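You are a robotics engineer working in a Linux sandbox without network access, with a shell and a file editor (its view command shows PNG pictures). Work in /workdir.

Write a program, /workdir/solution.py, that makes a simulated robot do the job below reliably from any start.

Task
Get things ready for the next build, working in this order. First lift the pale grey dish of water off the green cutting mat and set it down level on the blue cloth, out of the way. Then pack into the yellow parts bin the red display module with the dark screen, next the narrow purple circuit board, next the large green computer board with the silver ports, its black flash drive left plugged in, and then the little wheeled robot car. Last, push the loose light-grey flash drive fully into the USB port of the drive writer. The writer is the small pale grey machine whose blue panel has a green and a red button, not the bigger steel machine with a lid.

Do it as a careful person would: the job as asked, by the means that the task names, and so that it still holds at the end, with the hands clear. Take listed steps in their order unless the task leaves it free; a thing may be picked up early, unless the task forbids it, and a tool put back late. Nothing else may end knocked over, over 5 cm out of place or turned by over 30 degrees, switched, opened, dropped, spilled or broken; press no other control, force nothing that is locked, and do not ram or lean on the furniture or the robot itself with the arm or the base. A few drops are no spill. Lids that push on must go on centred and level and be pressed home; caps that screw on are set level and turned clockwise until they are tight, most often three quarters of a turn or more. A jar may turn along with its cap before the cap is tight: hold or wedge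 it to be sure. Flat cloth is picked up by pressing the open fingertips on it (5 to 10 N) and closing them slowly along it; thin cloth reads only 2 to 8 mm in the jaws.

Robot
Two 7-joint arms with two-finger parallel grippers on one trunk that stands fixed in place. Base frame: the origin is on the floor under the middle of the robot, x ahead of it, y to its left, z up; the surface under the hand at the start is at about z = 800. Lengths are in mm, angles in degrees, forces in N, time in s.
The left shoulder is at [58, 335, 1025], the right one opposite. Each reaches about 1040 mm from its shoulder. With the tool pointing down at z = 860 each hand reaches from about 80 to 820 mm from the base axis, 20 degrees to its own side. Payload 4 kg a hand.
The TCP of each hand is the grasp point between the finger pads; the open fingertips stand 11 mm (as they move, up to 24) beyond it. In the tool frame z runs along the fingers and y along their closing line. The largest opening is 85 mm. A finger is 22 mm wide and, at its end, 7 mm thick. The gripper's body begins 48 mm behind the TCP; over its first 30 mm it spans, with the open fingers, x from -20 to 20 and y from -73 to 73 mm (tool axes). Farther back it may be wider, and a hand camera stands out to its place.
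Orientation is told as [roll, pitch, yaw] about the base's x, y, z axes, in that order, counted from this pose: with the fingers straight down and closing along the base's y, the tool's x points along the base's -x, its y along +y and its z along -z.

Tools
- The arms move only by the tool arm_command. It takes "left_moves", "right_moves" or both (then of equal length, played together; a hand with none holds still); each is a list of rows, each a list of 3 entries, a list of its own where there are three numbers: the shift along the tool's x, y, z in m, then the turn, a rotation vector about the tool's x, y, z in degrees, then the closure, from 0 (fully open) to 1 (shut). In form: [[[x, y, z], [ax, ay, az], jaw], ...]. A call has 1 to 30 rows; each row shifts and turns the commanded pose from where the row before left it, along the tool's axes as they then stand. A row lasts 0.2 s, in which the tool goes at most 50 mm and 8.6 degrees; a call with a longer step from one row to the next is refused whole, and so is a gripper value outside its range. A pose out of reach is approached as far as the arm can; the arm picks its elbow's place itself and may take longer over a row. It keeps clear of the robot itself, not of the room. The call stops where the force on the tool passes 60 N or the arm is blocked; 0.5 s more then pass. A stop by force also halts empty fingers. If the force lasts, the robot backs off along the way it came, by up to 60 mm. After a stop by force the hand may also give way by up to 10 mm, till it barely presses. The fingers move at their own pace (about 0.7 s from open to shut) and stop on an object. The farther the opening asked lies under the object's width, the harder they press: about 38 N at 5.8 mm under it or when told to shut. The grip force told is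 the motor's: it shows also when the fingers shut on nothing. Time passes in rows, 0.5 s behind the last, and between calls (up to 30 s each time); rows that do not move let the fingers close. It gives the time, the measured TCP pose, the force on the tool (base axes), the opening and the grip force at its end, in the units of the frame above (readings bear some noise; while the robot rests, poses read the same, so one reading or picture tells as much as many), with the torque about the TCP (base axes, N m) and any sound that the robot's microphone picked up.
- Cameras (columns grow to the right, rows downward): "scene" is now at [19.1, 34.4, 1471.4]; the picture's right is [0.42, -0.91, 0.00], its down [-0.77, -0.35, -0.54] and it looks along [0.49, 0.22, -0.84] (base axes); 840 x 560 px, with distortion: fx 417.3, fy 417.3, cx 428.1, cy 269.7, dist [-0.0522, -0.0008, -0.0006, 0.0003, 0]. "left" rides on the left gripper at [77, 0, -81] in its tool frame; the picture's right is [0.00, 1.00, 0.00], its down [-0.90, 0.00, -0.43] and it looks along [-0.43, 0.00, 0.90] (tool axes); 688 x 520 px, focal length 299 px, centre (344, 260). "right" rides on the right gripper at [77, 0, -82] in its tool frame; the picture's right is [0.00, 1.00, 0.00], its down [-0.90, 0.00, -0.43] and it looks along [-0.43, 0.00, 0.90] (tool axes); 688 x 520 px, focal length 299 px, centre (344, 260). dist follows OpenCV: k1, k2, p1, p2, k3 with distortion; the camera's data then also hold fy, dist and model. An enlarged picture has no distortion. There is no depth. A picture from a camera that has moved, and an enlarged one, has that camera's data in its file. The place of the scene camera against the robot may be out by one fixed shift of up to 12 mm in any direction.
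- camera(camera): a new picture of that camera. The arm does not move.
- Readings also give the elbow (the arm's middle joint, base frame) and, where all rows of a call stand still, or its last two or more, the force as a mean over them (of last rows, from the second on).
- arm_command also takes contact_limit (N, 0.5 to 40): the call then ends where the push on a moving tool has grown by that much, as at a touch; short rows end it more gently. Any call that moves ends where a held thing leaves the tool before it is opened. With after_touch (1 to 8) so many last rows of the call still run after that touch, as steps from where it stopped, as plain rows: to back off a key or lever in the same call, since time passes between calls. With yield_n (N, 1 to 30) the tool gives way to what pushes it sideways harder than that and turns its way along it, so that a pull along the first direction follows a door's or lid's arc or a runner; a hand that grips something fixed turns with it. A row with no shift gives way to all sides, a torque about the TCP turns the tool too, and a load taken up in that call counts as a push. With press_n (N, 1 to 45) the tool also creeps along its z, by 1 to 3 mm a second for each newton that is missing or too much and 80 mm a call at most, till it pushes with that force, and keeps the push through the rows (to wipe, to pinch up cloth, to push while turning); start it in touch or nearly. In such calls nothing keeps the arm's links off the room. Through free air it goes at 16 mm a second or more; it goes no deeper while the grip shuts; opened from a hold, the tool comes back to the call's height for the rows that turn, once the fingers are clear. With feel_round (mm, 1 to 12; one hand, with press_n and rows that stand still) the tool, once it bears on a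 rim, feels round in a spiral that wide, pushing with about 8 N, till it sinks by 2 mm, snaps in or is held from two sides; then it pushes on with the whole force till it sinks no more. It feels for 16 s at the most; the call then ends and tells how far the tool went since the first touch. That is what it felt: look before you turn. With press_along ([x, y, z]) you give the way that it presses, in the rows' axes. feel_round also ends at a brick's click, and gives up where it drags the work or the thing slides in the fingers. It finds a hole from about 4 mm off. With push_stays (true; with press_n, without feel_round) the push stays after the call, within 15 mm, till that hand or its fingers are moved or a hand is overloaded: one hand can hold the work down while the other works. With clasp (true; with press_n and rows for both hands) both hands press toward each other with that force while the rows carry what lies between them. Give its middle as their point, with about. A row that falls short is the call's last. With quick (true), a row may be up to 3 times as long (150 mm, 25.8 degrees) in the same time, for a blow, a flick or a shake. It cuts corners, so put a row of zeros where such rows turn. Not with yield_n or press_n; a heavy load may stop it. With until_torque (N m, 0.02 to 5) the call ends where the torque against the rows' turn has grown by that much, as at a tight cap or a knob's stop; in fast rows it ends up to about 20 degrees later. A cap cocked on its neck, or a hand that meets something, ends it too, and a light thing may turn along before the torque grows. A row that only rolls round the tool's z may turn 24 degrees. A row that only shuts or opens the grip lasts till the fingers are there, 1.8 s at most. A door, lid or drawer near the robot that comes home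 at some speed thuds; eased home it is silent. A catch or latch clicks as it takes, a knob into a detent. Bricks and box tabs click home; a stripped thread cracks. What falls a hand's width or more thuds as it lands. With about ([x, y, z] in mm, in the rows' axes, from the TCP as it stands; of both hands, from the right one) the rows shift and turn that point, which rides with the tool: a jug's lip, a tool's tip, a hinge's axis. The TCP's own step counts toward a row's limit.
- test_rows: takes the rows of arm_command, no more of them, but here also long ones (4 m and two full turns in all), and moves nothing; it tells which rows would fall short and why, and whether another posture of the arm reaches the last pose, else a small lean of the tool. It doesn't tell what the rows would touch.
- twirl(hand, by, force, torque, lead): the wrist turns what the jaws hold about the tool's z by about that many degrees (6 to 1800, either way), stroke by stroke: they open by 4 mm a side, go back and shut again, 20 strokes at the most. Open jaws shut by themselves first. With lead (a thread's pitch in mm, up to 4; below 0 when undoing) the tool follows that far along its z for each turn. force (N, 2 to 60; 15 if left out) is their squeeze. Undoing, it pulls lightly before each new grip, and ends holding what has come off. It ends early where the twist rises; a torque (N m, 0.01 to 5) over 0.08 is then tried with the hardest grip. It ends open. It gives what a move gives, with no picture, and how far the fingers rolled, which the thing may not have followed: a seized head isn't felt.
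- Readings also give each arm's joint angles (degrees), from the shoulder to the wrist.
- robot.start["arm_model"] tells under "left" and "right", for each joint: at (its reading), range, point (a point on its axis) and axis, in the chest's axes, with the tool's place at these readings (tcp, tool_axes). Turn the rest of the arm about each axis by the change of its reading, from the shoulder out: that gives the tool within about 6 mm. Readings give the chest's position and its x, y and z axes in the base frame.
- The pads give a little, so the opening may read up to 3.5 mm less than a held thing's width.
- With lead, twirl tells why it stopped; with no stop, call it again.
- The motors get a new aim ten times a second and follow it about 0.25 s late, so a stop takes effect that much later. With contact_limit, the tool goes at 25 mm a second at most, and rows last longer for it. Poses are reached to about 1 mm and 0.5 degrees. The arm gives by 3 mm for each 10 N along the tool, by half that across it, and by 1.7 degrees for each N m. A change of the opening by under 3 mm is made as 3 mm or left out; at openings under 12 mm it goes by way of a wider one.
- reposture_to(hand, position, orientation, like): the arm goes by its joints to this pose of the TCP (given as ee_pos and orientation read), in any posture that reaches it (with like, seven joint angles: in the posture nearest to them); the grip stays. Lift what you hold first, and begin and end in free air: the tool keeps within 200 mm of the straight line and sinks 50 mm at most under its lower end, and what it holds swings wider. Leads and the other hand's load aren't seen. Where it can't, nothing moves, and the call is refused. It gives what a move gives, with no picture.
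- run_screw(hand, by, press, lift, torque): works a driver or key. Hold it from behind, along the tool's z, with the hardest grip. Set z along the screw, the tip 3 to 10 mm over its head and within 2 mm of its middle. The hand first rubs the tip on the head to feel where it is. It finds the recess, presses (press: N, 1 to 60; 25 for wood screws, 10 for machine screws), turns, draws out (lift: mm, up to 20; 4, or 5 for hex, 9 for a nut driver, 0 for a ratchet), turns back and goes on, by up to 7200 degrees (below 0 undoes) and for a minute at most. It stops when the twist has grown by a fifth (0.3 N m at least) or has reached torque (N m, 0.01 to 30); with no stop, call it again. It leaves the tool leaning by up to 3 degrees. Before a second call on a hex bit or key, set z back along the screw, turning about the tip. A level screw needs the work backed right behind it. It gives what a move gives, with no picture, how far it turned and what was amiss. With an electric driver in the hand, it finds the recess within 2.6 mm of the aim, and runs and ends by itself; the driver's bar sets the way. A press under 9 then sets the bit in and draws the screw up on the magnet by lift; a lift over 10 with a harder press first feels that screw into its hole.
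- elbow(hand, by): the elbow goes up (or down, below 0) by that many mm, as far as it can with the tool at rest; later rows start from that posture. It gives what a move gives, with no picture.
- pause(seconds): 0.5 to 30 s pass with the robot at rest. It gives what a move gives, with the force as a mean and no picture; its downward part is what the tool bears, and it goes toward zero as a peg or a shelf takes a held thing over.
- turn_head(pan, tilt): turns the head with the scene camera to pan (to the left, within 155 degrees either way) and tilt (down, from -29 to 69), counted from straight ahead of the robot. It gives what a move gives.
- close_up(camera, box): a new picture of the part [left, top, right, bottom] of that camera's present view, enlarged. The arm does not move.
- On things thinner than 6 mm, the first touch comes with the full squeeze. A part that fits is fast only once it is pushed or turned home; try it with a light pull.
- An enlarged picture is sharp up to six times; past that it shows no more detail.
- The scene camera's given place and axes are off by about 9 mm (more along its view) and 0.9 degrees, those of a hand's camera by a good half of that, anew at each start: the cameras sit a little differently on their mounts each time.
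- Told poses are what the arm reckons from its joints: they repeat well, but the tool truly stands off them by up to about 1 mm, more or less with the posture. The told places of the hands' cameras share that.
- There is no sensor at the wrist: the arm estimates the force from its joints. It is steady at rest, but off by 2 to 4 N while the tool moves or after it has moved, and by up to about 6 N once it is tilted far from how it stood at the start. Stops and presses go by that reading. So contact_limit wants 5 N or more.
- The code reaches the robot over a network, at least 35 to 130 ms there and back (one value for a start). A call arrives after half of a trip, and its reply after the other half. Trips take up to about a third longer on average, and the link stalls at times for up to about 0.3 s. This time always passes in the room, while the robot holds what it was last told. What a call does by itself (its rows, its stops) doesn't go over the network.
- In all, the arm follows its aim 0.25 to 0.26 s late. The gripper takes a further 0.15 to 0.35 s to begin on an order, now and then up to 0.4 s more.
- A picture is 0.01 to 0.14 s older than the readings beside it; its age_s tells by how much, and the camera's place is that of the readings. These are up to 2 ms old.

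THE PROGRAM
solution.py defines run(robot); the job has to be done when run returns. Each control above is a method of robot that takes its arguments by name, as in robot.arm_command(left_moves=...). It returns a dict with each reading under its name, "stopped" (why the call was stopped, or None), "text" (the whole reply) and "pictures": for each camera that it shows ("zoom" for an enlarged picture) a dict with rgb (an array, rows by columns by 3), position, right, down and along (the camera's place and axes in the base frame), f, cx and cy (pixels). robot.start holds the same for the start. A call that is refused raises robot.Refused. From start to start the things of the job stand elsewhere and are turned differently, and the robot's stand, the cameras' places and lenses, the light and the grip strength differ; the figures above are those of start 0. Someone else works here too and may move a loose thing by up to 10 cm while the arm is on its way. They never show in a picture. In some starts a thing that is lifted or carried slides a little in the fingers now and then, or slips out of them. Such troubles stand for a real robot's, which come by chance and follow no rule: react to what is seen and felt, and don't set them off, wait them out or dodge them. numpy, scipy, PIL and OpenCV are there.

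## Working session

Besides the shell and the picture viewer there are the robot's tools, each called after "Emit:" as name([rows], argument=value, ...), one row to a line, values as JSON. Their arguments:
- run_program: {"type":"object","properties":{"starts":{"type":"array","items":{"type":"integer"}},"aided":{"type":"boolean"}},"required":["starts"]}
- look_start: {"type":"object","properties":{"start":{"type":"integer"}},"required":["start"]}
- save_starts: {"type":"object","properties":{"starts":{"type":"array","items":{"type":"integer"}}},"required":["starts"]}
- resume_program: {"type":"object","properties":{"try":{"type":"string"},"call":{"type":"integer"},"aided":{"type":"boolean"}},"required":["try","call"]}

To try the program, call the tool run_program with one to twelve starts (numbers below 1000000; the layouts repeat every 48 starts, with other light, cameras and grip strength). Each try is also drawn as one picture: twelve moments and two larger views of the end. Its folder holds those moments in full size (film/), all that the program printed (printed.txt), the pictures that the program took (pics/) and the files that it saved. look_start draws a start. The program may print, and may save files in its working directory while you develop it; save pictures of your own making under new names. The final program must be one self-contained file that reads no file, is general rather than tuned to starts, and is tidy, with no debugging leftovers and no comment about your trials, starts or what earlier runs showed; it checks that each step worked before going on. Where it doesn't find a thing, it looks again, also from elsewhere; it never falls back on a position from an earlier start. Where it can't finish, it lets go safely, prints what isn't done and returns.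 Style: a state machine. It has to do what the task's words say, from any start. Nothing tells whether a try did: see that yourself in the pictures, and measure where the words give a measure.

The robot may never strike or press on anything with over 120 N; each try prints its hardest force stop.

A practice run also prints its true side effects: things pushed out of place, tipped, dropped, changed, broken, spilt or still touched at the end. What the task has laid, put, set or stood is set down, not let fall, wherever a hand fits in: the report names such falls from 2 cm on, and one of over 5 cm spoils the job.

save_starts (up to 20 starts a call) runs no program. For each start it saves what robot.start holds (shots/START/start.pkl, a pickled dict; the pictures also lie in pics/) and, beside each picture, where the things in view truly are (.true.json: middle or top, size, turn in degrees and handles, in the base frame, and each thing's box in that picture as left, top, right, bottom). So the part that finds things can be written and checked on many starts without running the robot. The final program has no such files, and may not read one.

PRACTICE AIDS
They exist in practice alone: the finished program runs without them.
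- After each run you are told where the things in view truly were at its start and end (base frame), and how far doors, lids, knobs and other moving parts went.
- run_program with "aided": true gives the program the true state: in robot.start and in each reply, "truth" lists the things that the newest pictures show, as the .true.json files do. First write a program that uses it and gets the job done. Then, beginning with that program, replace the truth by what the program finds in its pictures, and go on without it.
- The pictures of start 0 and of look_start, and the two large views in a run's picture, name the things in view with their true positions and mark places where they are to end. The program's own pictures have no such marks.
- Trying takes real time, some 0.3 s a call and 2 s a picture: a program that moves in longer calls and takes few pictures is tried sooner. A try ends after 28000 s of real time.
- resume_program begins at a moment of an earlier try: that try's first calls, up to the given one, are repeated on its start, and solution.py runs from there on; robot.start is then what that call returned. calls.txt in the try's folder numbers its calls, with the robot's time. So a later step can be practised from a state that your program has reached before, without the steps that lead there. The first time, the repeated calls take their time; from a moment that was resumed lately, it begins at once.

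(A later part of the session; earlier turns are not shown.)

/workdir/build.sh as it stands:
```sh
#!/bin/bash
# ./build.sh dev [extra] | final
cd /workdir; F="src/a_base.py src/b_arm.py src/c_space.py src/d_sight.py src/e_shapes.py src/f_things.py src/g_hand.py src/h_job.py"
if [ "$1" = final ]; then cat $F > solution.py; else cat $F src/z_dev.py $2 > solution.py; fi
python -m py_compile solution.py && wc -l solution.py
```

```bash
cd /workdir && cat src/g_hand.py src/z_dev.py plan48.py mock.py dv.py
```

```text
# ---------------------------------------------------------------- looking and handling

def levelled(place):
    return upright(*place[:3, 3], heading(place))


def slant(place):
    return np.degrees(np.arccos(np.clip(place[2, 2], -1, 1)))


def settled(place):
    """The pose without a tilt that is too slight to be told from none."""
    return levelled(place) if slant(place) < 4 else place


def patch(centre, half):
    """Corners of a square patch of the bench, with room for what stands on it."""
    return np.array([(centre[0] + x, centre[1] + y, BENCH + z) for x in (-half, half) for y in (-half, half) for z in (0, 60)])


class Hand:
    """An arm with its pilot, and what it holds."""

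    HOVER = 70.0
    CALIBRATION = [(0, 20, 0, 300, 0, 0), (0, 20, 0, 400, -40, 110), (-80, 20, 0, 260, -20, 0),
                   (-80, 35, -50, 330, 0, 0), (0, 40, 0, 300, 30, -60), (80, 30, 40, 280, 0, 30),
                   (80, 15, 0, 360, -60, 0), (0, 8, 0, 230, -20, 0)]

    def __init__(self, link, side, room):
        self.arm = Arm(link, side)
        self.pilot = Pilot(self.arm, room)
        self.room = room
        room.arms.append(self.arm)
        self.held = self.grip = self.refuge = None

    def tour(self, centre):
        """Pictures of one spot from many sides and distances."""
        arm, views = self.arm, []
        for yaw, lean, toward, span, dx, dy in self.CALIBRATION:
            axes = tool_axes(180 + arm.sign * yaw, lean, arm.sign * toward)
            target = arm.facing(centre + [dx, arm.sign * dy, 0], axes, span)
            if self.pilot.usable(target):
                self.pilot.go(target)
                views.append(arm.camera.picture())
        if len(views) < 5:
            raise Trouble(f"the {arm.side} hand cannot look round the mat")
        return views

    def fingers(self):
        return hand_blocks(self.arm.width, self.arm.pose)[:8]

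    def look(self, points):
        view = self.arm.close_up(points)
        view.screens = self.fingers()
        return view

    def look_past_load(self, points):
        view = self.look(points)
        view.screens += self.held.blocks(self.load_pose)
        return view

    def look_from_above(self, points, span):
        """Go where the camera has these points in view, as steeply as reach allows; None where it cannot."""
        centre = (points.min(axis=0) + points.max(axis=0)) / 2
        toward = np.degrees(np.arctan2(*(centre - self.arm.chain.shoulder)[1::-1]))
        for extra, lean in itertools.product((0, 80), (25, 15, 35, 45, 55, 0)):
            target = self.arm.facing(centre, tool_axes(180 + toward, lean, toward), span + extra)
            if self.pilot.usable(target, width=85):
                self.arm.set_width(85)
                self.pilot.go(target)
                return self.look(points)
        return None

    # ------------------------------------------------------------ holding

    @property
    def load_pose(self):
        return self.arm.pose @ inverse(self.grip.pose)

    @property
    def loaded(self):
        return self.held is not None and self.arm.width > max(0.5 * self.grip.width, self.grip.width - 8)

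    def take_hold(self, thing, hold):
        self.held, self.grip = thing, hold
        self.pilot.load = apply(inverse(hold.pose), thing.points[::3])

    def close_on(self, thing, hold):
        """Shut the fingers; tells whether they found the thing between them, and opens them again if not."""
        found = max(-5, -hold.width / 2) < self.arm.set_width(0) - hold.width < 3
        if found:
            self.take_hold(thing, hold)
        else:
            self.arm.set_width(hold.opening)
        return found

    def let_go(self):
        self.held.pose = self.load_pose
        self.arm.set_width(self.grip.opening)
        self.held = self.grip = None
        self.pilot.load = np.zeros((0, 3))

    def faces(self, thing, place):
        """Whether the camera looks at a face of the thing rather than at its edge."""
        return not thing.two_faced or abs(place[:3, 2] @ self.arm.pose[:3, 1]) < 0.5

    def inspect(self, holder):
        """Measure with this hand's camera how the thing sits in the holder's fingers."""
        thing, expected = holder.held, holder.load_pose
        view = self.look(thing.surroundings(expected, 12))
        if holder is not self:
            view.screens += holder.fingers()
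        if thing.two_faced and apply(inverse(expected), view.pose[:3, 3])[2] < 0:
            expected = expected @ OTHER_FACE
        pinch = holder.arm.pose @ pose((0, 0, fingertip(holder.arm.width) - 5))
        place, rating = expected, 0.0
        for swing in (0, 12, -12, 25, -25, 40, -40):
            if rating < thing.sure:
                frame = nudged(pinch, (0, 0, 0, 0, swing, 0)) @ inverse(pinch) @ expected
                found = thing.shape.find(view, frame, 12, turns=6, play=(20, 2, 3, 3, 12, 3), pivot=pinch)
                place, rating = max((place, rating), found, key=lambda pair: pair[1])
        if rating < 0.7 * thing.sure:
            raise Trouble(f"the {thing.name} is not made out in the fingers")
        holder.take_hold(thing, holder.grip._replace(pose=inverse(place) @ holder.arm.pose))

    def check_hold(self):
        if not self.loaded:
            raise Trouble(f"the {self.held.name} has left the fingers")
        if self.faces(self.held, self.load_pose):
            self.inspect(self)

    # ------------------------------------------------------------ short moves

    def creep(self, target, slow=12.0, limit=6.0):
        """Move to the target, slowly over the last stretch, or until a touch; tells how many mm are left."""
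        arm = self.arm
        length = distance(arm.pose, target)
        near = shifted(target, (arm.pose[:3, 3] - target[:3, 3]) * min(1.0, slow / max(length, 1e-6)))
        arm.follow((blend(arm.pose, near, 5, 1) if length > slow else []) + blend(near, target, 1.5, 1), contact_limit=limit)
        return distance(arm.pose, target)

    def retreat(self, offset, step=15):
        """Move straight by an offset, slowly at first."""
        start = self.arm.pose
        near = shifted(start, offset * min(1.0, 12 / np.linalg.norm(offset)))
        self.arm.follow(blend(start, near, 4, 1) + blend(near, shifted(start, offset), step, 1))

    def withdraw(self):
        """Rise out of the bin or the clutter, then wait out of the head camera's way."""
        if self.held and not self.loaded:
            self.let_go()
        body, blocks = apply(self.arm.pose, self.pilot.body()), self.room.obstacles()
        height = next((h for h in range(0, 200, 20) if gap(blocks, body + h * UP) > 5), 0)
        if height:
            self.retreat(height * UP)
        if self.held:
            self.pilot.go(self.refuge, 12, 2)
        else:
            self.pilot.park()


# ======== dev logging ========
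import pickle as _pk, time as _t, os as _os, json as _js
_LOG=open('log.txt','w'); _N=[0,0]; _T0=_t.time()
def log(*a): print(*a,file=_LOG,flush=True)
def _f(v): return ' '.join('%.1f'%x for x in np.ravel(v))
def _d6(T): return _f(np.r_[T[:3,3],turn_between(np.eye(4),T)])
_call=Link.call
def _logged(self,name,**a):
    _N[0]+=1
    try: r=_call(self,name,**a)
    except Trouble as e: log(_N[0],name,'REFUSED',e); raise
    if name in('arm_command','reposture_to','pause','elbow'):
        h='left' if 'left_moves' in a or a.get('hand')=='left' else 'right'; rows=a.get(h+'_moves',[])
        opts={k:v for k,v in a.items() if not k.endswith('moves') and name=='arm_command'}
        log(_N[0],'t%.0f'%r['time_s'],name[:3],h[0],len(rows),opts or '','P',_f(r[h+'_ee_pos']),'O',_f(r[h+'_orientation']),'F',_f(r[h+'_contact_force']),'w',r[h+'_gripper_width'],'g',r[h+'_finger_force'],'STOP '+str(r['stopped'])[10:75] if r['stopped'] else '')
        extra=[l for l in r['text'].split('\n') if l and not l.startswith(('left_','right_','time_s','chest','head pan')) and 'joints allow' not in l]
        extra=[l for l in extra if not l.startswith('stopped in')]
        if extra: log('     >',' | '.join(extra)[:200])
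    if r.get('truth'): _TR.update({t['name']+('' if t['name']!='flash drive' else str(len([1 for u in r['truth'][:i] if u['name']=='flash drive']))):t for i,t in enumerate(r['truth'])})
    return r
_TR={}
Link.call=_logged
_find=Shape.find
def _lfind(self,view,frame,half,turns=180,**k):
    t=_t.time(); pl,r=_find(self,view,frame,half,turns,**k); _N[1]+=1
    name=[n for n,v in globals().items() if v is self][0]
    log('   find#%d'%_N[1],name,'call',_N[0],'r %.2f'%r,_d6(pl),'| rel',_d6(inverse(frame)@pl),'%.1fs'%(_t.time()-t))
    d={k_:v for k_,v in view.__dict__.items() if k_ not in('tones','screens','rgb')}; d['jpg']=cv2.imencode('.jpg',view.rgb,[1,95])[1]; d['scr']=[b.__dict__ for b in view.screens]
    _pk.dump((name,d,frame,half,turns,k,pl,r),open('f%03d.pkl'%_N[1],'wb'))
    return pl,r
Shape.find=_lfind
for _n in [n for n,v in vars(Job).items() if callable(v) and n in ('survey','calibrate','take_stock','dispatch','advance','plan','grasp','deliver','seek','verify','recover','fetch','hand_over','aim','insert','confirm','finish','give_up','rescue','relay')]:
    def _wrap(f):
        @functools.wraps(f)
        def g(self,*a,**k):
            log('==',f.__name__,self.errands[0].name if self.errands else '','call',_N[0],'real %.0f'%(_t.time()-_T0))
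            try: return f(self,*a,**k)
            except Trouble as e: log('!! TROUBLE',e); raise
        return g
    setattr(Job,_n,_wrap(getattr(Job,_n)))
exec(open('/workdir/dv.py').read())
for f in ['g_hand','h_job']: exec(open(f'/workdir/src/{f}.py').read())
import mock
BINS={19:(317,-208,102)}
def job(s):
    j=Job(mock.make(globals(),s)); T=truths(f'start{s}'); th=j.things; off=T['disp'][:2,3]-[686,43]
    if 'bin' not in T: T['bin']=upright(*(BINS.get(s,(290,-280,30))[:2]),800,BINS.get(s,(0,0,30))[2])
    for h in j.hands: h.pilot.park()
    for a,b in dict(dish='dish',display='disp',purple='mcu',green='sbc',car='car',bin='bin',writer='writer',drive='drive').items(): getattr(th,a).pose=T[b]
    th.mat.pose=upright(*(off+[674,50]),800,0); th.cloth.pose=upright(*(off+[374,350]),800,0)
    return j
def gd(g):
    z=g.pose[:3,2]; return 'x%3.0f l%2.0f w%2.0f'%(apply(g.pose,(0,0,18))[0],np.degrees(np.arccos(z[0])),g.width)
if __name__=='__main__':
  cache={}
  for s in map(int,sys.argv[1:]) if sys.argv[1:] else range(48):
    j=job(s); P=j.planner; P.berths=cache; out='%2d'%s; t=time.time()
    while j.errands:
        th=j.thing; o=P.picks(th,th.pose)
        if not o: out+=' | NONE'
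        else:
            sc,h,g=o[0]; out+=' | %s%3.0f %2.0f %4.1f'%(h.arm.side[0],apply(g.pose,(0,0,fingertip(g.width)))[0],np.degrees(np.arcsin(g.pose[2,0])),sc)
            if th is j.things.drive:
                for _ in range(3):
                    b=P.best_spot(h,g,P.spots(th,g))
                    if b: out+=' seat %.1f room %.1f'%(b[0],b[1].room); break
                    n=P.onward_grip(h,g)
                    if not n: out+=' STUCK'; break
                    h,g=P.other(h),n[1]; out+=' >%s %s'%(h.arm.side[0],gd(g))
        j.errands.pop(0)
    print(out,'%.0fs'%(time.time()-t),flush=True)
"""kinematic stand-in for the robot, to catch slips of the pen and to test planning"""
import pickle,json,numpy as np
def make(ns,s):
    Chain,pose,turn,Rotation,FD=ns['Chain'],ns['pose'],ns['turn'],ns['Rotation'],ns['FINGERS_DOWN']
    st=pickle.load(open(f'/workdir/shots/{s}/start.pkl','rb')); T={}
    for c in ['scene','left','right']:
        for t in json.load(open(f'/workdir/shots/{s}/pics/000_{c}.true.json'))['things']: T[t['name']]=t
    st['truth']=list(T.values())
    class R:
        class Refused(Exception): pass
        start=st
        def __init__(m):
            ch=pose(st['chest position'],np.array(st['chest axes']).T)
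            m.c={h:Chain(st['arm_model'][h],ch) for h in ('left','right')}; m.q={h:np.array(st[h+'_joint angles']) for h in m.c}; m.w={h:85. for h in m.c}; m.rep=0; m.rows=0
        def out(m,pics={}):
            d=dict(stopped=None,text='',pictures=pics)
            for h in m.c:
                t,p,_=m.c[h].forward(m.q[h]); d[h+'_ee_pos']=t[:3,3]; d[h+'_orientation']=Rotation.from_matrix(t[:3,:3]@FD).as_euler('xyz',degrees=True)
                d[h+'_joint angles']=m.q[h]; d[h+'_gripper_width']=m.w[h]; d[h+'_contact_force']=np.zeros(3); d[h+'_elbow']=p[3]
            return d
        def arm_command(m,left_moves=None,right_moves=None,**k):
            for h,rows in (('left',left_moves),('right',right_moves)):
                if not rows: continue
                assert len(rows)<=30; t=m.c[h].forward(m.q[h])[0]
                for a,b,j in rows:
                    assert np.linalg.norm(a)<=.05 and np.linalg.norm(b)<=8.6,(a,b)
                    t=t@pose(np.array(a)*1000,turn(b)); m.q[h]=np.clip(m.c[h].track(m.q[h],t,3),*m.c[h].limits.T); m.w[h]=85*(1-j); m.rows+=1
            return m.out()
        def reposture_to(m,hand,position,orientation,like): m.q[hand]=np.array(like); m.rep+=1; return m.out()
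        def camera(m,camera): return m.out({camera:st['pictures'][camera]})
        def close_up(m,camera,box): return m.out({'zoom':st['pictures'][camera]})
        def turn_head(m,**k): return m.out()
        def pause(m,**k): return m.out()
        def test_rows(m,**k): return m.out()
    return R()
import pickle,sys,time
for f in ['a_base','b_arm','c_space','d_sight','e_shapes','f_things']: exec(open(f'/workdir/src/{f}.py').read())
from dev import save
np.set_printoptions(suppress=True,precision=2,linewidth=170)
def V(n):
    v=View.__new__(View); v.screens=[]; v.__dict__.update(pickle.load(open(n,'rb'))); return v
def grid(im,half,s,g=10,lab=20,gain=1):
    hx,hy=np.broadcast_to(half,2); im=(255*(im/255.)**(1/gain)).astype(np.uint8); ov=im.copy()
    for a in range(-int(hx//g)*g,int(hx)+1,g): k=int(round((a+hx)*s)); cv2.line(ov,(k,0),(k,im.shape[0]),(255,255,0) if a else (255,0,0),1)
    for a in range(-int(hy//g)*g,int(hy)+1,g): k=int(round((a+hy)*s)); cv2.line(ov,(0,k),(im.shape[1],k),(255,255,0) if a else (255,0,0),1)
    im=cv2.addWeighted(im,.75,ov,.25,0)
    for a in range(-int(hx//lab)*lab,int(hx)+1,lab): cv2.putText(im,str(a),(int((a+hx)*s)-8,10),0,.35,(0,255,255),1)
    for a in range(-int(hy//lab)*lab,int(hy)+1,lab): cv2.putText(im,str(a),(0,int((a+hy)*s)+4),0,.35,(0,255,255),1)
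    return im
def d6(T): return np.r_[T[:3,3],turn_between(np.eye(4),T)]
import glob
def cals(d,c=(500,0)):
    out={}
    for h in ('left','right'):
        vs=[V(n) for n in sorted(glob.glob(f'{d}/cal_{h}_*.pkl'))]
        out[h]=calibrate(vs,upright(*c,805,0))[0]
    return out
def VC(n,c):
    v=V(n); v.pose=v.told@c; return v
def sweep(vs,fr,xy,half,zs):
    best=[]
    for z in zs:
        f=[cv2.cvtColor(v.flatten(fr@pose((*xy,z)),half,4)[0],cv2.COLOR_RGB2GRAY).astype(float) for v in vs]
        f=[a-cv2.GaussianBlur(a,(0,0),5) for a in f]
        best.append(np.mean([np.corrcoef(a.ravel(),b.ravel())[0,1] for a,b in itertools.combinations(f,2)]))
    k=np.argmax(best); return round(float(zs[k]),1),round(float(best[k]),2)

import json
def overlay(v,sh,pl,crop=True,size=520):
    seen=sh.shown(sh.points,v,pl); px=v.project(apply(pl,sh.points)); im=v.rgb
    lo=np.maximum(px.min(0)-15,0).astype(int) if crop else np.zeros(2,int); hi=np.minimum(px.max(0)+15,im.shape[1::-1]).astype(int) if crop else np.array(im.shape[1::-1])
    if (hi-lo).min()<5: return np.zeros((50,50,3),np.uint8)
    k=size/(hi-lo).max(); im=cv2.resize(im[lo[1]:hi[1],lo[0]:hi[0]],None,fx=k,fy=k,interpolation=cv2.INTER_CUBIC)
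    im=(255*(im/255.)**.75).astype(np.uint8)
    for p in ((px[seen]-lo+.5)*k-.5): cv2.circle(im,(int(p[0]*8),int(p[1]*8)),9,(255,0,255),-1,cv2.LINE_AA,3)
    return im
SH=dict(dish=(DISH,'water dish',803,0),disp=(DISPLAY,'display module',807,0),mcu=(PURPLE_BOARD,'microcontroller board',807,0),sbc=(GREEN_BOARD,'single-board computer',807,-90),
 car=(CAR,'robot car',803,0),drive=(DRIVE,None,800,0),writer=(WRITER,'flash drive writer',800,0),bin=(BIN,'parts bin',800,0))
def truths(d):
    s=int(d.rstrip('/').split('start')[-1])%48; T={}
    for c in ['scene','left','right']:
        for t in json.load(open(f'/workdir/shots/{s}/pics/000_{c}.true.json'))['things']: T[t['name']]=t
    off=np.array(T['screen cloth']['centre'])-[377,348,801]; out={}
    for k,(sh,n,z,dy) in SH.items():
        if n is None: out[k]=upright(750+off[0],-229+off[1],z,20)
        elif n in T: out[k]=upright(*T[n]['centre'][:2],z,T[n]['yaw']+dy)
    return out

def F(run,k):
    """logged find number k of a run -> (shape, view, frame, half, turns, kwargs, pose, rating)"""
    name,d,frame,half,turns,kw,pl,r=pickle.load(open(f'{glob.glob(f"/workdir/runs/{run}*")[0]}/f{k:03d}.pkl','rb'))
    v=View.__new__(View); d=dict(d); v.rgb=cv2.imdecode(d.pop('jpg'),1); v.screens=[]
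    for b in d.pop('scr'):
        B=Block.__new__(Block); B.__dict__.update(b); v.screens.append(B)
    v.__dict__.update(d)
    return globals()[name],v,frame,half,turns,kw,pl,r
def tile(ims,cols=3,size=(440,340)):
    out=np.zeros((size[1]*((len(ims)+cols-1)//cols),size[0]*cols,3),np.uint8)
    for i,im in enumerate(ims):
        k=min(size[0]/im.shape[1],size[1]/im.shape[0]); im=cv2.resize(im,None,fx=k,fy=k,interpolation=cv2.INTER_AREA)[:size[1],:size[0]]
        out[i//cols*size[1]:][:im.shape[0],i%cols*size[0]:][:,:im.shape[1]]=im
    return out
def show(run,ks,crop=False,cols=3,size=(440,340),name='f'):
    ims=[]
    for k in ks:
        sh,v,_,_,_,_,pl,r=F(run,k); im=np.ascontiguousarray(overlay(v,sh,pl,crop,max(size)))
        cv2.putText(im,f'{k} {r:.2f}',(4,16),0,.55,(0,255,255),2); ims.append(im)
    save(name,[tile(ims,cols,size)],1)
def pics(run,names,cols=3,size=(440,340),gain=.7):
    d=glob.glob(f"/workdir/runs/{run}*")[0]; ims=[]
    for n in names:
        im=np.ascontiguousarray((255*(V(f'{d}/{n}.pkl').rgb/255.)**gain).astype(np.uint8)); cv2.putText(im,n,(4,26),0,.9,(0,255,255),2); ims.append(im)
    save('f',[tile(ims,cols,size)],1)
```

```bash
cd /workdir && cat src/h_job.py
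```

```text
# ---------------------------------------------------------------- finding things on the bench

class Scout:
    """Keeps the things' poses up to date, with the head camera and, where that fails, the hands' cameras."""

    def __init__(self, link, things, hands):
        self.things, self.hands = things, hands
        self.head = Camera(link, "scene")

    def overview(self, points):
        view = self.head.close_up(points)
        for hand in self.hands:
            view.screens += hand.arm.bulk() + (hand.held.blocks(hand.load_pose) if hand.held else [])
        return view

    def search(self, thing, look, centre, half=150):
        """Search a patch of the bench, then look closely at the best match."""
        view = look(patch(centre, half + 0.7 * thing.shape.radius))
        place, rating = thing.shape.find(view, upright(centre[0], centre[1], BENCH + 3, 0), half)
        if rating > 0.5 * thing.sure:
            place, rating = thing.shape.find(look(thing.surroundings(place, 25)), upright(*place[:3, 3], 0), 20)
        if rating > thing.sure:
            thing.pose = place
        return rating > thing.sure

    def search_by_hand(self, thing, centre):
        for hand in sorted(self.hands, key=lambda hand: -hand.arm.sign * centre[1]):
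            if not hand.held and hand.look_from_above(patch(centre, 150), 330):
                found = self.search(thing, hand.look, centre)
                hand.pilot.park()
                return found
        return False

    def locate(self, thing, hint=None):
        """Look round the hint or the last known place, then farther and farther from it."""
        hint = (thing.pose[:3, 3] if hint is None else hint)[:2]
        grid = sorted(itertools.product((330, 590, 850), (-390, -130, 130, 390)), key=lambda c: np.linalg.norm(c - hint))
        for centres in ([hint], grid[:4], grid[4:]):
            if any(self.search(thing, self.overview, centre) for centre in centres):
                return True
            if any(self.search_by_hand(thing, centre) for centre in centres[:4]):
                return True
        return False

    def require(self, thing, hint=None):
        if not self.locate(thing, hint):
            raise Trouble(f"the {thing.name} is not to be seen")

    def refit(self, thing, view, half=25, turns=12, play=(99, 99, 3, 1, 1, 99)):
        """Find the thing again near its known pose; tells whether it is there."""
        place, rating = thing.shape.find(view, settled(thing.pose), half, turns, play=play)
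        if rating > thing.sure:
            thing.pose = place
        return rating > thing.sure

    def check_goal(self, goal):
        """Follow the cloth or the bin with the head camera, should it have been moved."""
        view = self.overview(patch(goal.pose[:3, 3], goal.shape.radius + 70))
        place, rating = goal.shape.find(view, levelled(goal.pose), 110, turns=30)
        if rating < 0.8 * goal.sure:
            raise Trouble(f"the {goal.name} is not made out beneath the hand")
        if distance(place, goal.pose) > 14 or angle(place, goal.pose) > 3:
            goal.pose = levelled(place)

    def free_places(self, thing):
        """Bare places on the bench in front of the mat, with room for the thing and the fingers."""
        radius = thing.shape.radius + 25
        others = [other for other in vars(self.things).values() if other not in (thing, self.things.mat)]
        view = self.overview(patch(apply(self.things.mat.pose, (-200, 0, 0)), 280))
        for x, y in itertools.product((-170 - radius, -120, -280), (0, 70, -70, 140, -140)):
            frame = upright(*apply(self.things.mat.pose, (x, y, 0))[:2], BENCH, 0)
            flat = tones(cv2.medianBlur(view.flatten(frame, radius, 0.4)[0], 5))
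            bare = np.percentile(np.linalg.norm(flat - np.median(flat, axis=(0, 1)), axis=2), 99) < 16
            if bare and all(gap(other.blocks(other.pose), frame[:3, 3] + 10 * UP) > radius for other in others):
                yield frame


# ---------------------------------------------------------------- choosing hand, grip and place

class Planner:
    """Rates grips and places by the room they leave and the reach they spare."""

    def __init__(self, things, room, hands, errands):
        self.things, self.room, self.hands, self.errands = things, room, hands, errands
        self.berths = {}

    def other(self, hand):
        return self.hands[hand is self.hands[0]]

    def neighbours(self, thing, place):
        return [other for other in self.errands if other is not thing
                and distance(other.pose, place) < thing.shape.radius + other.shape.radius + 20]

    def finger_room(self, thing, place, hold):
        blocks = hand_blocks(hold.opening, place @ hold.pose)
        room = min((gap(blocks[:8], other.tops) for other in self.neighbours(thing, place)), default=np.inf)
        walls = bin_walls(self.things.bin.pose) + self.things.writer.blocks(self.things.writer.pose)
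        return min(room, gap(walls, outline(blocks, 15)))

    def ease(self, hand, place, hold, height):
        """From 0 to 2, how much reach the arm has to spare at a pose and above it; None where it has none."""
        target = place @ hold.pose
        above = shifted(target, height * UP)
        spare = min(hand.arm.chain.slack(target), hand.arm.chain.slack(above))
        return min(spare, 50) / 25 if spare > 8 and hand.pilot.usable(above, 4, hold.opening, alone=True) else None

    def stowings(self, thing, hold):
        """Poses of the thing in the bin's frame, each with the room that it and the hand have there."""
        key = (thing.name, hold.pose.tobytes())
        if key not in self.berths:
            along, roll = thing.berth
            walls = bin_walls(np.eye(4))
            points = np.vstack([thing.points, outline(hand_blocks(hold.opening, hold.pose), 10)])
            self.berths[key] = []
            for yaw in (0, 180):
                place = pose((0, along, 0), turn((roll, 0, 0)) @ turn((0, 0, yaw)))
                place[2, 3] = FLOOR - apply(place, points)[:, 2].min()
                shifts = np.arange(-36, 37, 2.0)
                rooms = np.min([wall.gaps(apply(place, points) + shifts[:, None, None] * [1, 0, 0]) for wall in walls], axis=0)
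                best = np.argmax(np.minimum(rooms, 15).min(axis=1) + 0.1 * np.minimum(rooms, 15).mean(axis=1))
                self.berths[key].append((shifted(place, (shifts[best], 0, 0)), rooms[best].min()))
        return self.berths[key]

    def seats(self, port, hold):
        """The drive fully in the port, either way round."""
        for yaw in (90, -90):
            place = port @ upright(0, 0, 0, yaw) @ pose((0, 0, 11), turn((0, 90, 0))) @ inverse(DRIVE_AXIS)
            yield Spot(place, gap(self.room.obstacles(), outline(hand_blocks(hold.opening, place @ hold.pose), 10)), 45)

    def spots(self, thing, hold):
        goal = thing.goal
        if goal is self.things.cloth:
            return [Spot(upright(*goal.pose[:2, 3], BENCH + 2, heading(thing.pose)), np.inf, Hand.HOVER)]
        if goal is self.things.bin:
            return [Spot(goal.pose @ place, room, RIM + 20) for place, room in self.stowings(thing, hold)]
        return self.seats(goal.pose @ PORT_ON_WRITER, hold)

    def best_spot(self, hand, hold, spots):
        """The best of these spots for a hand with this grip, after its merit; None where none will do."""
        options = [(min(spot.room, 5) + ease, spot) for spot in spots
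                   if spot.room > 1 and (ease := self.ease(hand, spot.pose, hold, spot.height)) is not None]
        return max(options, key=lambda option: option[0], default=None)

    def meeting(self, giver, given, taken):
        """A pose of the drive between the arms at which both hands reach their grips, or None."""
        taker = self.other(giver)
        fingers = np.array([given.pose[:3, 2], taken.pose[:3, 2]])
        for height, dip, x in itertools.product((980, 1050), (45, 20, 70, 0), (500, 580)):
            ways = [turn((0, dip, 0))[:, 0] - [0, hand.arm.sign, 0] for hand in (giver, taker)]
            place = pose((x, 0, height), Rotation.align_vectors(ways, fingers)[0].as_matrix())
            if all(hand.pilot.usable(place @ hold.pose, 20, hold.opening, alone=True)
                   for hand, hold in ((giver, given), (taker, taken))):
                return place
        return None

    def onward_grip(self, giver, given, relays=1):
        """The grip in which the other hand best takes over the drive, after its merit; None where there is none."""
        taker, drive, options = self.other(giver), self.things.drive, []
        blocks = hand_blocks(given.width, given.pose)
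        for taken in TAIL_GRIPS + PLUG_END_GRIPS * relays:
            if min(gap(blocks, outline(hand_blocks(width, taken.pose), 6)) for width in (taken.width, taken.opening)) > 1.5:
                if any(taken is other for other in TAIL_GRIPS):
                    found = self.best_spot(taker, taken, self.spots(drive, taken))
                else:
                    found = self.onward_grip(taker, taken, 0)
                if found:
                    options.append((found[0] - 1.5 - 0.05 * len(options), taken))
        options.sort(key=lambda option: -option[0])
        return next((option for option in options if self.meeting(giver, given, option[1]) is not None), None)

    def outlook(self, hand, thing, hold):
        """The merit of the best way to the goal from this grip, or None."""
        found = self.best_spot(hand, hold, self.spots(thing, hold))
        if found is None and thing is self.things.drive:
            found = self.onward_grip(hand, hold)
        return found and found[0]

    def picks(self, thing, place):
        """The hands and grips that can lift the thing from a pose, the best first; those that lead nowhere come last."""
        options = []
        for hand, hold in itertools.product(self.hands, thing.grips):
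            room = self.finger_room(thing, place, hold)
            if room > -1 and (ease := self.ease(hand, place, hold, Hand.HOVER)) is not None:
                options.append((2 * min(room, 4) + ease + (self.outlook(hand, thing, hold) or -100), hand, hold))
        return sorted(options, key=lambda option: -option[0])


# ---------------------------------------------------------------- the job

class Job:
    """The state machine: each state does one step, checks it, and names the next state."""

    PATIENCE = 8

    def __init__(self, robot):
        self.link = Link(robot)
        self.things = things = make_things()
        self.room = Room(things)
        self.hands = [Hand(self.link, side, self.room) for side in ("left", "right")]
        self.errands = [things.dish, things.display, things.purple, things.green, things.car, things.drive]
        self.scout = Scout(self.link, things, self.hands)
        self.planner = Planner(things, self.room, self.hands, self.errands)
        self.hand = self.hold = None
        self.prepared = self.delivered = False
        self.troubles = 0

    @property
    def thing(self):
        return self.errands[0]

    def run(self):
        state = self.survey
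        while state:
            try:
                state = state()
            except Trouble as trouble:
                print(f"{state.__name__}: {trouble}")
                self.troubles += 1
                state = self.recover if self.troubles <= self.PATIENCE else self.give_up

    # ------------------------------------------------------------ getting to know the bench

    def survey(self):
        things, head = self.things, self.scout.head
        for hand in self.hands:
            hand.pilot.park()
        self.link.call("turn_head", pan=(0, 8, -8)[self.troubles % 3], tilt=55)
        view = head.picture()
        for thing, turns in ((things.mat, 90), (things.bin, 180)):
            place, rating = thing.shape.find(view, upright(560, 0, BENCH, 0), (380, 450), turns, play=(99, 99, 15, 1, 1, 99))
            if rating < 0.6 * thing.sure:
                raise Trouble(f"the {thing.name} is not to be seen")
            thing.pose = upright(*place[:2, 3], BENCH, heading(place))
        return self.calibrate

    def calibrate(self):
        mat, head = self.things.mat, self.scout.head
        frame = upright(*apply(mat.pose, (-74, 0, 5)), 0)
        overview = head.close_up(patch(frame[:3, 3], 190))
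        for hand in self.hands:
            hand.arm.camera.correction, head.correction = calibrate(hand.tour(frame[:3, 3]), overview, frame)
            hand.pilot.park()
        mat.pose = levelled(mat.shape.find(head.picture(), mat.pose, 40, turns=6, play=(99, 99, 1, 0.1, 0.1, 99))[0])
        return self.take_stock

    def take_stock(self):
        """Find every thing; the search for each begins in the part of the bench where such a thing is kept."""
        things = self.things
        self.scout.require(things.bin)
        for thing, hint in ((things.writer, (250, -70)), (things.cloth, (-280, 280)), (things.dish, (-50, 110)),
                            (things.car, (0, 110)), (things.display, (0, -30)), (things.purple, (0, -30)),
                            (things.green, (0, -30)), (things.drive, (50, -260))):
            self.scout.require(thing, apply(things.mat.pose, (*hint, 0)))
        self.prepared = True
        return self.plan

    # ------------------------------------------------------------ moving one thing

    def plan(self):
        options = self.planner.picks(self.thing, settled(self.thing.pose))
        if not options:
            raise Trouble(f"no hand can get at the {self.thing.name}")
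        _, self.hand, self.hold = options[0]
        self.planner.other(self.hand).pilot.park()
        return self.grasp

    def grasp(self):
        thing, hand, hold, planner = self.thing, self.hand, self.hold, self.planner
        arm = hand.arm
        kin = [other for other in thing.grips if angle(other.pose, hold.pose) < 1 and distance(other.pose, hold.pose) < 7]
        arm.set_width(hold.opening)
        for _ in range(4):
            hand.pilot.go(shifted(settled(thing.pose) @ hold.pose, Hand.HOVER * UP))
            view = hand.look(thing.surroundings(thing.pose, 30))
            if not self.scout.refit(thing, view):
                raise Trouble(f"the {thing.name} is no longer where it was")
            place = settled(thing.pose)
            for other in planner.neighbours(thing, place):
                self.scout.refit(other, view, 10, 6)
            hold = max(kin, key=lambda g: min(planner.finger_room(thing, place, g), 4) - 0.05 * distance(g.pose, self.hold.pose))
            target = place @ hold.pose
            if distance(shifted(target, Hand.HOVER * UP), arm.pose) < 5 and angle(target, arm.pose) < 3:
                break
        arm.line(shifted(target, 40 * UP), step=10)
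        if thing is self.things.drive:
            short = hand.creep(shifted(target, -8 * UP), slow=16) - 10
            hand.retreat(1.5 * UP)
        else:
            short = hand.creep(target)
        if short > 3.5:
            raise Trouble(f"a finger met something beside the {thing.name}")
        if not hand.close_on(thing, hold):
            raise Trouble(f"the fingers did not close on the {thing.name}")
        hand.refuge = shifted(arm.pose, Hand.HOVER * UP)
        hand.retreat(Hand.HOVER * UP, step=8)
        self.delivered = False
        return self.dispatch

    def dispatch(self):
        """With the thing in hand: on to its goal, to the other hand, or to a place where it can be taken anew."""
        thing, hand, planner = self.thing, self.hand, self.planner
        hand.check_hold()
        if planner.best_spot(hand, hand.grip, planner.spots(thing, hand.grip)):
            return self.aim if thing is self.things.drive else self.deliver
        if thing is self.things.drive and (onward := planner.onward_grip(hand, hand.grip)):
            self.hold = onward[1]
            return self.hand_over
        return self.relay

    def set_down(self, choose, check=lambda: None):
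        """Carry the thing over the spot that `choose` names, measure again, lower it to a touch and let go."""
        thing, hand = self.thing, self.hand
        arm = hand.arm
        pace = (12, 2) if thing is self.things.dish else (30, 6)
        for attempt in range(5):
            found = self.planner.best_spot(hand, hand.grip, choose())
            if found is None:
                raise Trouble(f"the {thing.name} cannot be set down as it is held")
            spot = found[1]
            target = spot.pose @ hand.grip.pose
            above = shifted(target, spot.height * UP)
            if attempt and distance(above, arm.pose) < 6 and angle(above, arm.pose) < 2:
                break
            hand.pilot.go(above, *pace)
            hand.check_hold()
            check()
        pile = 26 if thing is self.things.car else 8
        arm.line(shifted(above, -10 * UP), step=10)
        short = hand.creep(shifted(target, -8 * UP), slow=pile + 12) - 8
        if not hand.loaded:
            raise Trouble(f"the {thing.name} has left the fingers")
        if short > pile + 6:
            raise Trouble(f"the {thing.name} met something on its way down")
        hand.let_go()
        hand.retreat((spot.height - max(short, 0)) * UP)

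    def deliver(self):
        thing, hand = self.thing, self.hand
        goal = thing.goal

        def check():
            self.scout.check_goal(goal)
            if goal is self.things.bin:
                view = hand.look_past_load(goal.surroundings(goal.pose))
                goal.pose = levelled(goal.shape.fit([view], goal.pose, play=(5, 0.5, 0.1, 0.1, 0.1, 0.5)))

        self.set_down(lambda: self.planner.spots(thing, hand.grip), check)
        self.delivered = True
        return self.verify

    def relay(self):
        """Lay the thing on a bare part of the bench, turned so that it can be taken on from there."""
        thing, hand, planner = self.thing, self.hand, self.planner
        for frame in self.scout.free_places(thing):
            for yaw in (0, 45, -45, 90, -90, 135, -135, 180):
                spots = [Spot(frame @ upright(0, 0, 1.5, heading(thing.pose) + yaw), np.inf, Hand.HOVER)]
                if planner.best_spot(hand, hand.grip, spots) and any(p[0] > -50 for p in planner.picks(thing, spots[0].pose)):
                    self.set_down(lambda: spots)
                    return self.plan
        raise Trouble(f"there is no place to lay down the {thing.name}")

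    def arrived(self, thing):
        x, y, z = np.abs(apply(inverse(thing.goal.pose), thing.pose[:3, 3]))
        if thing.goal is self.things.bin:
            return x < 70 and y < 113 and z < 80
        return thing.goal is self.things.cloth and max(x, y) < 45 and slant(thing.pose) < 5

    def verify(self):
        thing, hand = self.thing, self.hand
        hand.arm.set_width(85)
        thing.pose = levelled(thing.pose)
        view = hand.look(thing.surroundings(thing.pose, 30))
        if not (self.scout.refit(thing, view, play=(99, 99, 8, 5, 5, 99)) and self.arrived(thing)):
            raise Trouble(f"the {thing.name} is not made out where it was set down")
        return self.advance

    def advance(self):
        self.errands.pop(0)
        self.troubles, self.delivered = 0, False
        return self.plan if self.errands else self.finish

    # ------------------------------------------------------------ the flash drive

    def hand_over(self):
        drive, giver, taken = self.thing, self.hand, self.hold
        taker = self.planner.other(giver)
        frame = giver.grip.pose
        place = self.planner.meeting(giver, giver.grip, taken)
        giver.refuge = place @ giver.grip.pose
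        giver.pilot.go(giver.refuge, 30, 6)
        giver.check_hold()
        taker.arm.set_width(taken.opening)

        def target():
            same_face = angle(frame, giver.grip.pose) < 90
            return giver.load_pose @ (np.eye(4) if same_face else OTHER_FACE) @ taken.pose

        taker.pilot.go(nudged(target(), (0, 0, -70, 0, 0, 0)))
        if taker.faces(drive, giver.load_pose):
            taker.inspect(giver)
        taker.arm.line(nudged(target(), (0, 0, -25, 0, 0, 0)), step=10)
        if taker.creep(target()) > 3.5 or not taker.close_on(drive, taken):
            taker.retreat(-80 * taker.arm.pose[:3, 2])
            raise Trouble("the other hand got no hold of the flash drive")
        taker.take_hold(drive, taken._replace(pose=inverse(giver.load_pose) @ taker.arm.pose))
        giver.let_go()
        self.hand, taker.refuge = taker, taker.arm.pose
        giver.retreat(-35 * giver.arm.pose[:3, 2])
        try:
            if not taker.faces(drive, taker.load_pose):
                giver.inspect(taker)
        finally:
            giver.retreat(-50 * giver.arm.pose[:3, 2])
        giver.pilot.park()
        return self.dispatch

    def seat(self, port):
        """The tool's pose with the held drive fully in the port."""
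        found = self.planner.best_spot(self.hand, self.hand.grip, self.planner.seats(port, self.hand.grip))
        if found is None:
            raise Trouble("the port cannot be reached with the drive as it is held")
        return found[1].pose @ self.hand.grip.pose

    def aim(self):
        """Bring the drive near the port and measure the port with the same hand's camera."""
        hand, writer = self.hand, self.things.writer
        for _ in range(4):
            port = writer.pose @ PORT_ON_WRITER
            target = self.seat(port)
            ahead = unit(target[:3, 2] * [1, 1, 0])
            perches = [shifted(target, up * UP - back * ahead) for back, up in ((70, 45), (75, 65), (95, 80), (120, 100))]
            hand.pilot.go(next((perch for perch in perches if hand.pilot.usable(perch, 12)), perches[-1]), 30, 6)
            hand.check_hold()
            if not self.scout.refit(writer, hand.look_past_load(writer.surroundings(writer.pose, 60)), 110, 30):
                raise Trouble("the drive writer is no longer where it was")
            if distance(port, writer.pose @ PORT_ON_WRITER) < 12:
                break
        port = writer.pose @ PORT_ON_WRITER
        view = hand.look_past_load(apply(port, 2 * PORT.points))
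        port, rating = PORT.find(view, port, 4, turns=3, play=(99, 99, 0.7, 0.1, 0.1, 1))
        if rating < 0.35:
            raise Trouble("the port is not made out")
        writer.pose = port @ inverse(PORT_ON_WRITER)
        return self.insert

    def insert(self):
        hand, writer = self.hand, self.things.writer
        arm, port = hand.arm, writer.pose @ PORT_ON_WRITER
        hand.pilot.go(shifted(self.seat(port), 45 * UP), 12, 2)
        hand.check_hold()
        view = hand.look_past_load(writer.surroundings(writer.pose))
        place, rating = writer.shape.find(view, writer.pose, 110, turns=30)
        if rating < 0.8 * writer.sure or distance(place, writer.pose) > 6:
            raise Trouble("the drive writer is no longer where it was")
        target = self.seat(port)
        down = (-port[:3, 2] @ target[:3, :3]).tolist()
        self.link.sounds.clear()
        arm.line(shifted(target, 18 * UP), step=5)
        hand.creep(shifted(target, 4 * UP), slow=14)
        if arm.pose[2, 3] - target[2, 3] > 8.5:
            arm.follow([], rest=4, press_n=12, press_along=down, feel_round=5)
        for force in (16, 22, 28):
            if arm.pose[2, 3] - target[2, 3] < 8.5 and not self.link.sounds:
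                arm.follow([], rest=8, press_n=force, press_along=down)
        if not any("snap" in sound or "click" in sound for sound in self.link.sounds):
            hand.retreat(45 * UP)
            raise Trouble("the flash drive did not snap into the port")
        hand.let_go()
        hand.retreat(35 * UP - 25 * target[:3, 2])
        return self.confirm

    def confirm(self):
        """The drive must be seen to cover the slot."""
        hand, writer = self.hand, self.things.writer
        hand.retreat(-50 * hand.arm.pose[:3, 2])
        hand.arm.set_width(85)
        self.scout.refit(writer, hand.look(writer.surroundings(writer.pose)))
        port = writer.pose @ PORT_ON_WRITER
        view = hand.look(apply(port, 3 * PORT.points))
        if PORT.find(view, port, 4, turns=3)[1] > 0.55:
            raise Trouble("the port is empty")
        return self.advance

    # ------------------------------------------------------------ when a step has failed, and the end

    def recover(self):
        """Back off, then find anew everything that the present errand depends on."""
        for hand in sorted(self.hands, key=lambda hand: hand.loaded):
            hand.withdraw()
        if not self.prepared:
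            return self.survey
        if not self.errands:
            return self.finish
        self.scout.require(self.thing.goal)
        return self.dispatch if self.hand and self.hand.held else self.seek

    def seek(self):
        thing = self.thing
        if not self.scout.locate(thing):
            if not self.delivered:
                raise Trouble(f"the {thing.name} is not to be seen")
            print(f"the {thing.name} was set down at its goal and is seen nowhere else")
            return self.advance
        if self.arrived(thing):
            return self.advance
        for other in self.planner.neighbours(thing, thing.pose):
            self.scout.search(other, self.scout.overview, other.pose[:3, 3], 110)
        return self.plan

    def finish(self):
        for hand in self.hands:
            hand.pilot.park()
        print("all done")

    def give_up(self):
        """Set down what is held, take the hands away and tell what is left to do."""
        for hand in self.hands:
            try:
                if hand.loaded:
                    hand.withdraw()
                    hand.creep(shifted(hand.arm.pose, (BENCH - hand.arm.pose[2, 3]) * UP))
                    hand.let_go()
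                hand.withdraw()
            except Trouble as trouble:
                print(f"give_up: {trouble}")
        for thing in self.errands:
            print(f"not done: the {thing.name} is not at the {thing.goal.name}")


def run(robot):
    Job(robot).run()
```

```bash
cd /workdir && ./build.sh dev && (nohup python plan48.py > plan48.txt 2>&1 &) ; sleep 1; echo started
```

```text
1684 solution.py
started
```

Emit:
run_program(starts=[0,1])

```text
start 0: the program ran to its end; ended at 412 s after 195 calls; force stops 0; side effects: spare drive is still touched; picture: runs/016_start0/film.png
truly, at the start (base frame, mm): water dish middle [570.0, 195.0, 819.0], turned 0.0 degrees; screen cloth middle [377.0, 348.0, 801.0], its own corners [[261.0, 457.0, 801.0], [267.0, 239.0, 802.0], [487.0, 244.0, 801.0], [481.0, 461.0, 801.0]], 100% lying open; display module middle [686.0, 43.0, 809.0], turned -78.0 degrees; board bin top [381.0, -195.0, 804.0], turned -169.0 degrees; microcontroller board middle [639.0, 48.0, 814.0], turned -79.0 degrees; single-board computer middle [618.0, -14.0, 816.0], turned 62.0 degrees; robot car middle [710.0, 175.0, 818.0], turned -93.0 degrees; flash drive writer middle [962.0, 64.0, 839.0], turned -107.0 degrees; parts bin middle [381.0, -195.0, 862.0], turned -169.0 degrees; probe lead middle [522.0, -245.0, 815.0]; multimeter dial middle [577.0, -250.0, 839.0], turned to 0.0 degrees (shut 0.0, open 120.0); multimeter middle [589.0, -250.0, 820.0], turned -90.0 degrees; ultrasonic distance sensor middle [648.0, -81.0, 818.0], turned -79.0 degrees; small lithium cell middle [635.0, -122.0, 805.0], turned -86.0 degrees; servo motor middle [545.0, 335.0, 813.0], turned -55.0 degrees; charger module middle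 [669.0, -109.0, 808.0], turned -108.0 degrees
truly, at the end (base frame, mm): water dish middle [380.0, 375.0, 817.0], turned -3.0 degrees; screen cloth middle [377.0, 348.0, 801.0], its own corners [[261.0, 457.0, 801.0], [267.0, 239.0, 802.0], [487.0, 244.0, 801.0], [481.0, 461.0, 801.0]], 100% lying open; display module middle [379.0, -250.0, 807.0], turned -167.0 degrees; board bin top [383.0, -195.0, 804.0], turned -169.0 degrees; microcontroller board middle [391.0, -109.0, 811.0], turned 10.0 degrees; single-board computer middle [392.0, -173.0, 813.0], turned -78.0 degrees; robot car middle [390.0, -207.0, 831.0], turned 12.0 degrees; flash drive writer middle [962.0, 64.0, 839.0], turned -107.0 degrees; flash drive middle [749.0, -230.0, 874.0], turned -69.0 degrees; test lamp bulb middle [710.0, -295.0, 833.0], turned -90.0 degrees; power supply switch middle [859.0, -198.0, 846.0], turned to -24.0 degrees (shut -24.0, open 24.0); voltage dial middle [863.0, -244.0, 843.0], turned to 0.0 degrees (shut 0.0, open 240.0); twelve volt test lamp middle [710.0, -295.0, 812.0], turned -90.0 degrees; test lamp lead middle [751.0, -325.0, 817.0]; test lamp plug middle [863.0, -294.0, 850.0], turned -90.0 degrees; charger module middle [669.0, -109.0, 808.0], turned -108.0 degrees
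truly, parts that move: multimeter dial turns from 0 (shut) to 120 (open) degrees: 0 at the start, 0 to 0 on the way, 0 at the end; vice jaw slides from 0 (shut) to 30 (open) mm: 0 at the start, 0 to 0 on the way, 0 at the end; left robot wheel turns from 0 (shut) to 360 (open) degrees: -0 at the start, -0 to 3.7 on the way, 3.2 at the end; task lamp arm turns from 0 (shut) to 50 (open) degrees: 0 at the start, 0 to 0 on the way, 0 at the end; robot power switch slides from 0 (shut) to 8 (open) mm: 0 at the start, 0 to 0 on the way, 0 at the end; right robot wheel turns from 0 (shut) to 360 (open) degrees: -0 at the start, -2.1 to 0.5 on the way, -0.9 at the end; vice screw turns from 0 (shut) to 1800 (open) degrees: 0 at the start, 0 to 0 on the way, 0 at the end; wake key slides from 0 (shut) to 0 (open) mm: -0 at the start, -0 to -0 on the way, -0 at the end
hand_over: reposture_to was refused: it found no way there; nothing moved
recover: reposture_to was refused: it found no way there; nothing moved
recover: reposture_to was refused: it found no way there; nothing moved
recover: reposture_to was refused: it found no way there; nothing moved
recover: reposture_to was refused: it found no way there; nothing moved
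recover: reposture_to was refused: it found no way there; nothing moved
recover: reposture_to was refused: it found no way there; nothing moved
recover: reposture_to was refused: it found no way there; nothing moved
recover: reposture_to was refused: it found no way there; nothing moved
give_up: reposture_to was refused: it found no way there; nothing moved
not done: the flash drive is not at the drive writer

start 1: the program ran to its end; ended at 1129 s after 502 calls; force stops 0; side effects: none; picture: runs/016_start1/film.png
truly, at the start (base frame, mm): water dish middle [570.0, 195.0, 819.0], turned 0.0 degrees; screen cloth middle [377.0, 348.0, 801.0], its own corners [[261.0, 457.0, 801.0], [267.0, 239.0, 802.0], [487.0, 244.0, 801.0], [481.0, 461.0, 801.0]], 100% lying open; display module middle [686.0, 43.0, 809.0], turned -78.0 degrees; board bin top [350.0, -171.0, 804.0], turned -146.0 degrees; microcontroller board middle [639.0, 48.0, 814.0], turned -79.0 degrees; single-board computer middle [618.0, -14.0, 816.0], turned 62.0 degrees; robot car middle [710.0, 175.0, 818.0], turned -93.0 degrees; flash drive writer middle [931.0, -82.0, 839.0], turned -6.0 degrees; parts bin middle [350.0, -171.0, 862.0], turned -146.0 degrees; multimeter dial middle [577.0, -250.0, 839.0], turned to 0.0 degrees (shut 0.0, open 120.0); probe lead middle [522.0, -245.0, 815.0]; ultrasonic distance sensor middle [648.0, -81.0, 818.0], turned -79.0 degrees; multimeter middle [589.0, -250.0, 820.0], turned -90.0 degrees; small lithium cell middle [635.0, -122.0, 805.0], turned -86.0 degrees; touch sensor middle [607.0, 42.0, 808.0], turned -79.0 degrees; flash drive middle [667.0, -39.0, 822.0], turned 62.0 degrees
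truly, at the end (base frame, mm): water dish middle [375.0, 348.0, 817.0], turned 0.0 degrees; screen cloth middle [377.0, 348.0, 801.0], its own corners [[261.0, 457.0, 801.0], [267.0, 239.0, 802.0], [487.0, 244.0, 801.0], [481.0, 461.0, 801.0]], 100% lying open; display module middle [371.0, -222.0, 807.0], turned -147.0 degrees; board bin top [351.0, -173.0, 804.0], turned -145.0 degrees; microcontroller board middle [280.0, -118.0, 811.0], turned -146.0 degrees; single-board computer middle [351.0, -145.0, 813.0], turned -55.0 degrees; robot car middle [709.0, 173.0, 818.0], turned -93.0 degrees; flash drive writer middle [931.0, -82.0, 839.0], turned -6.0 degrees; vice jaw middle [570.0, 443.0, 826.0], slid to 0.0 (shut 0.0, open 30.0); board brush middle [570.0, -615.0, 817.0], turned -10.0 degrees; meter probe middle [522.0, -388.0, 805.0], turned -90.0 degrees; board vice middle [570.0, 470.0, 820.0], turned -90.0 degrees; lithium cell middle [580.0, -548.0, 812.0], turned -90.0 degrees; lithium cell middle [580.0, -514.0, 812.0], turned -90.0 degrees; lithium cell middle [580.0, -480.0, 812.0], turned -90.0 degrees; cell tray middle [580.0, -515.0, 805.0], turned -90.0 degrees
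truly, parts that move: multimeter dial turns from 0 (shut) to 120 (open) degrees: 0 at the start, 0 to 0 on the way, 0 at the end; vice jaw slides from 0 (shut) to 30 (open) mm: 0 at the start, 0 to 0 on the way, 0 at the end; vice screw turns from 0 (shut) to 1800 (open) degrees: 0 at the start, 0 to 0 on the way, 0 at the end; left robot wheel turns from 0 (shut) to 360 (open) degrees: -0 at the start, -0 to 2.7 on the way, 0.8 at the end; robot power switch slides from 0 (shut) to 8 (open) mm: 0 at the start, 0 to 0 on the way, 0 at the end; task lamp arm turns from 0 (shut) to 50 (open) degrees: 0 at the start, 0 to 0 on the way, 0 at the end; right robot wheel turns from 0 (shut) to 360 (open) degrees: -0 at the start, -1.7 to -0 on the way, -1.7 at the end; wake key slides from 0 (shut) to 0 (open) mm: -0 at the start, -0 to -0 on the way, -0 at the end
calibrate: the left arm finds no clear way
deliver: the robot car met something on its way down
recover: the parts bin is not to be seen
recover: the parts bin is not to be seen
recover: the parts bin is not to be seen
recover: the right arm finds no clear way
recover: the right arm finds no clear way
recover: the right arm finds no clear way
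recover: the right arm finds no clear way
recover: the right arm finds no clear way
not done: the robot car is not at the parts bin
not done: the flash drive is not at the drive writer
```

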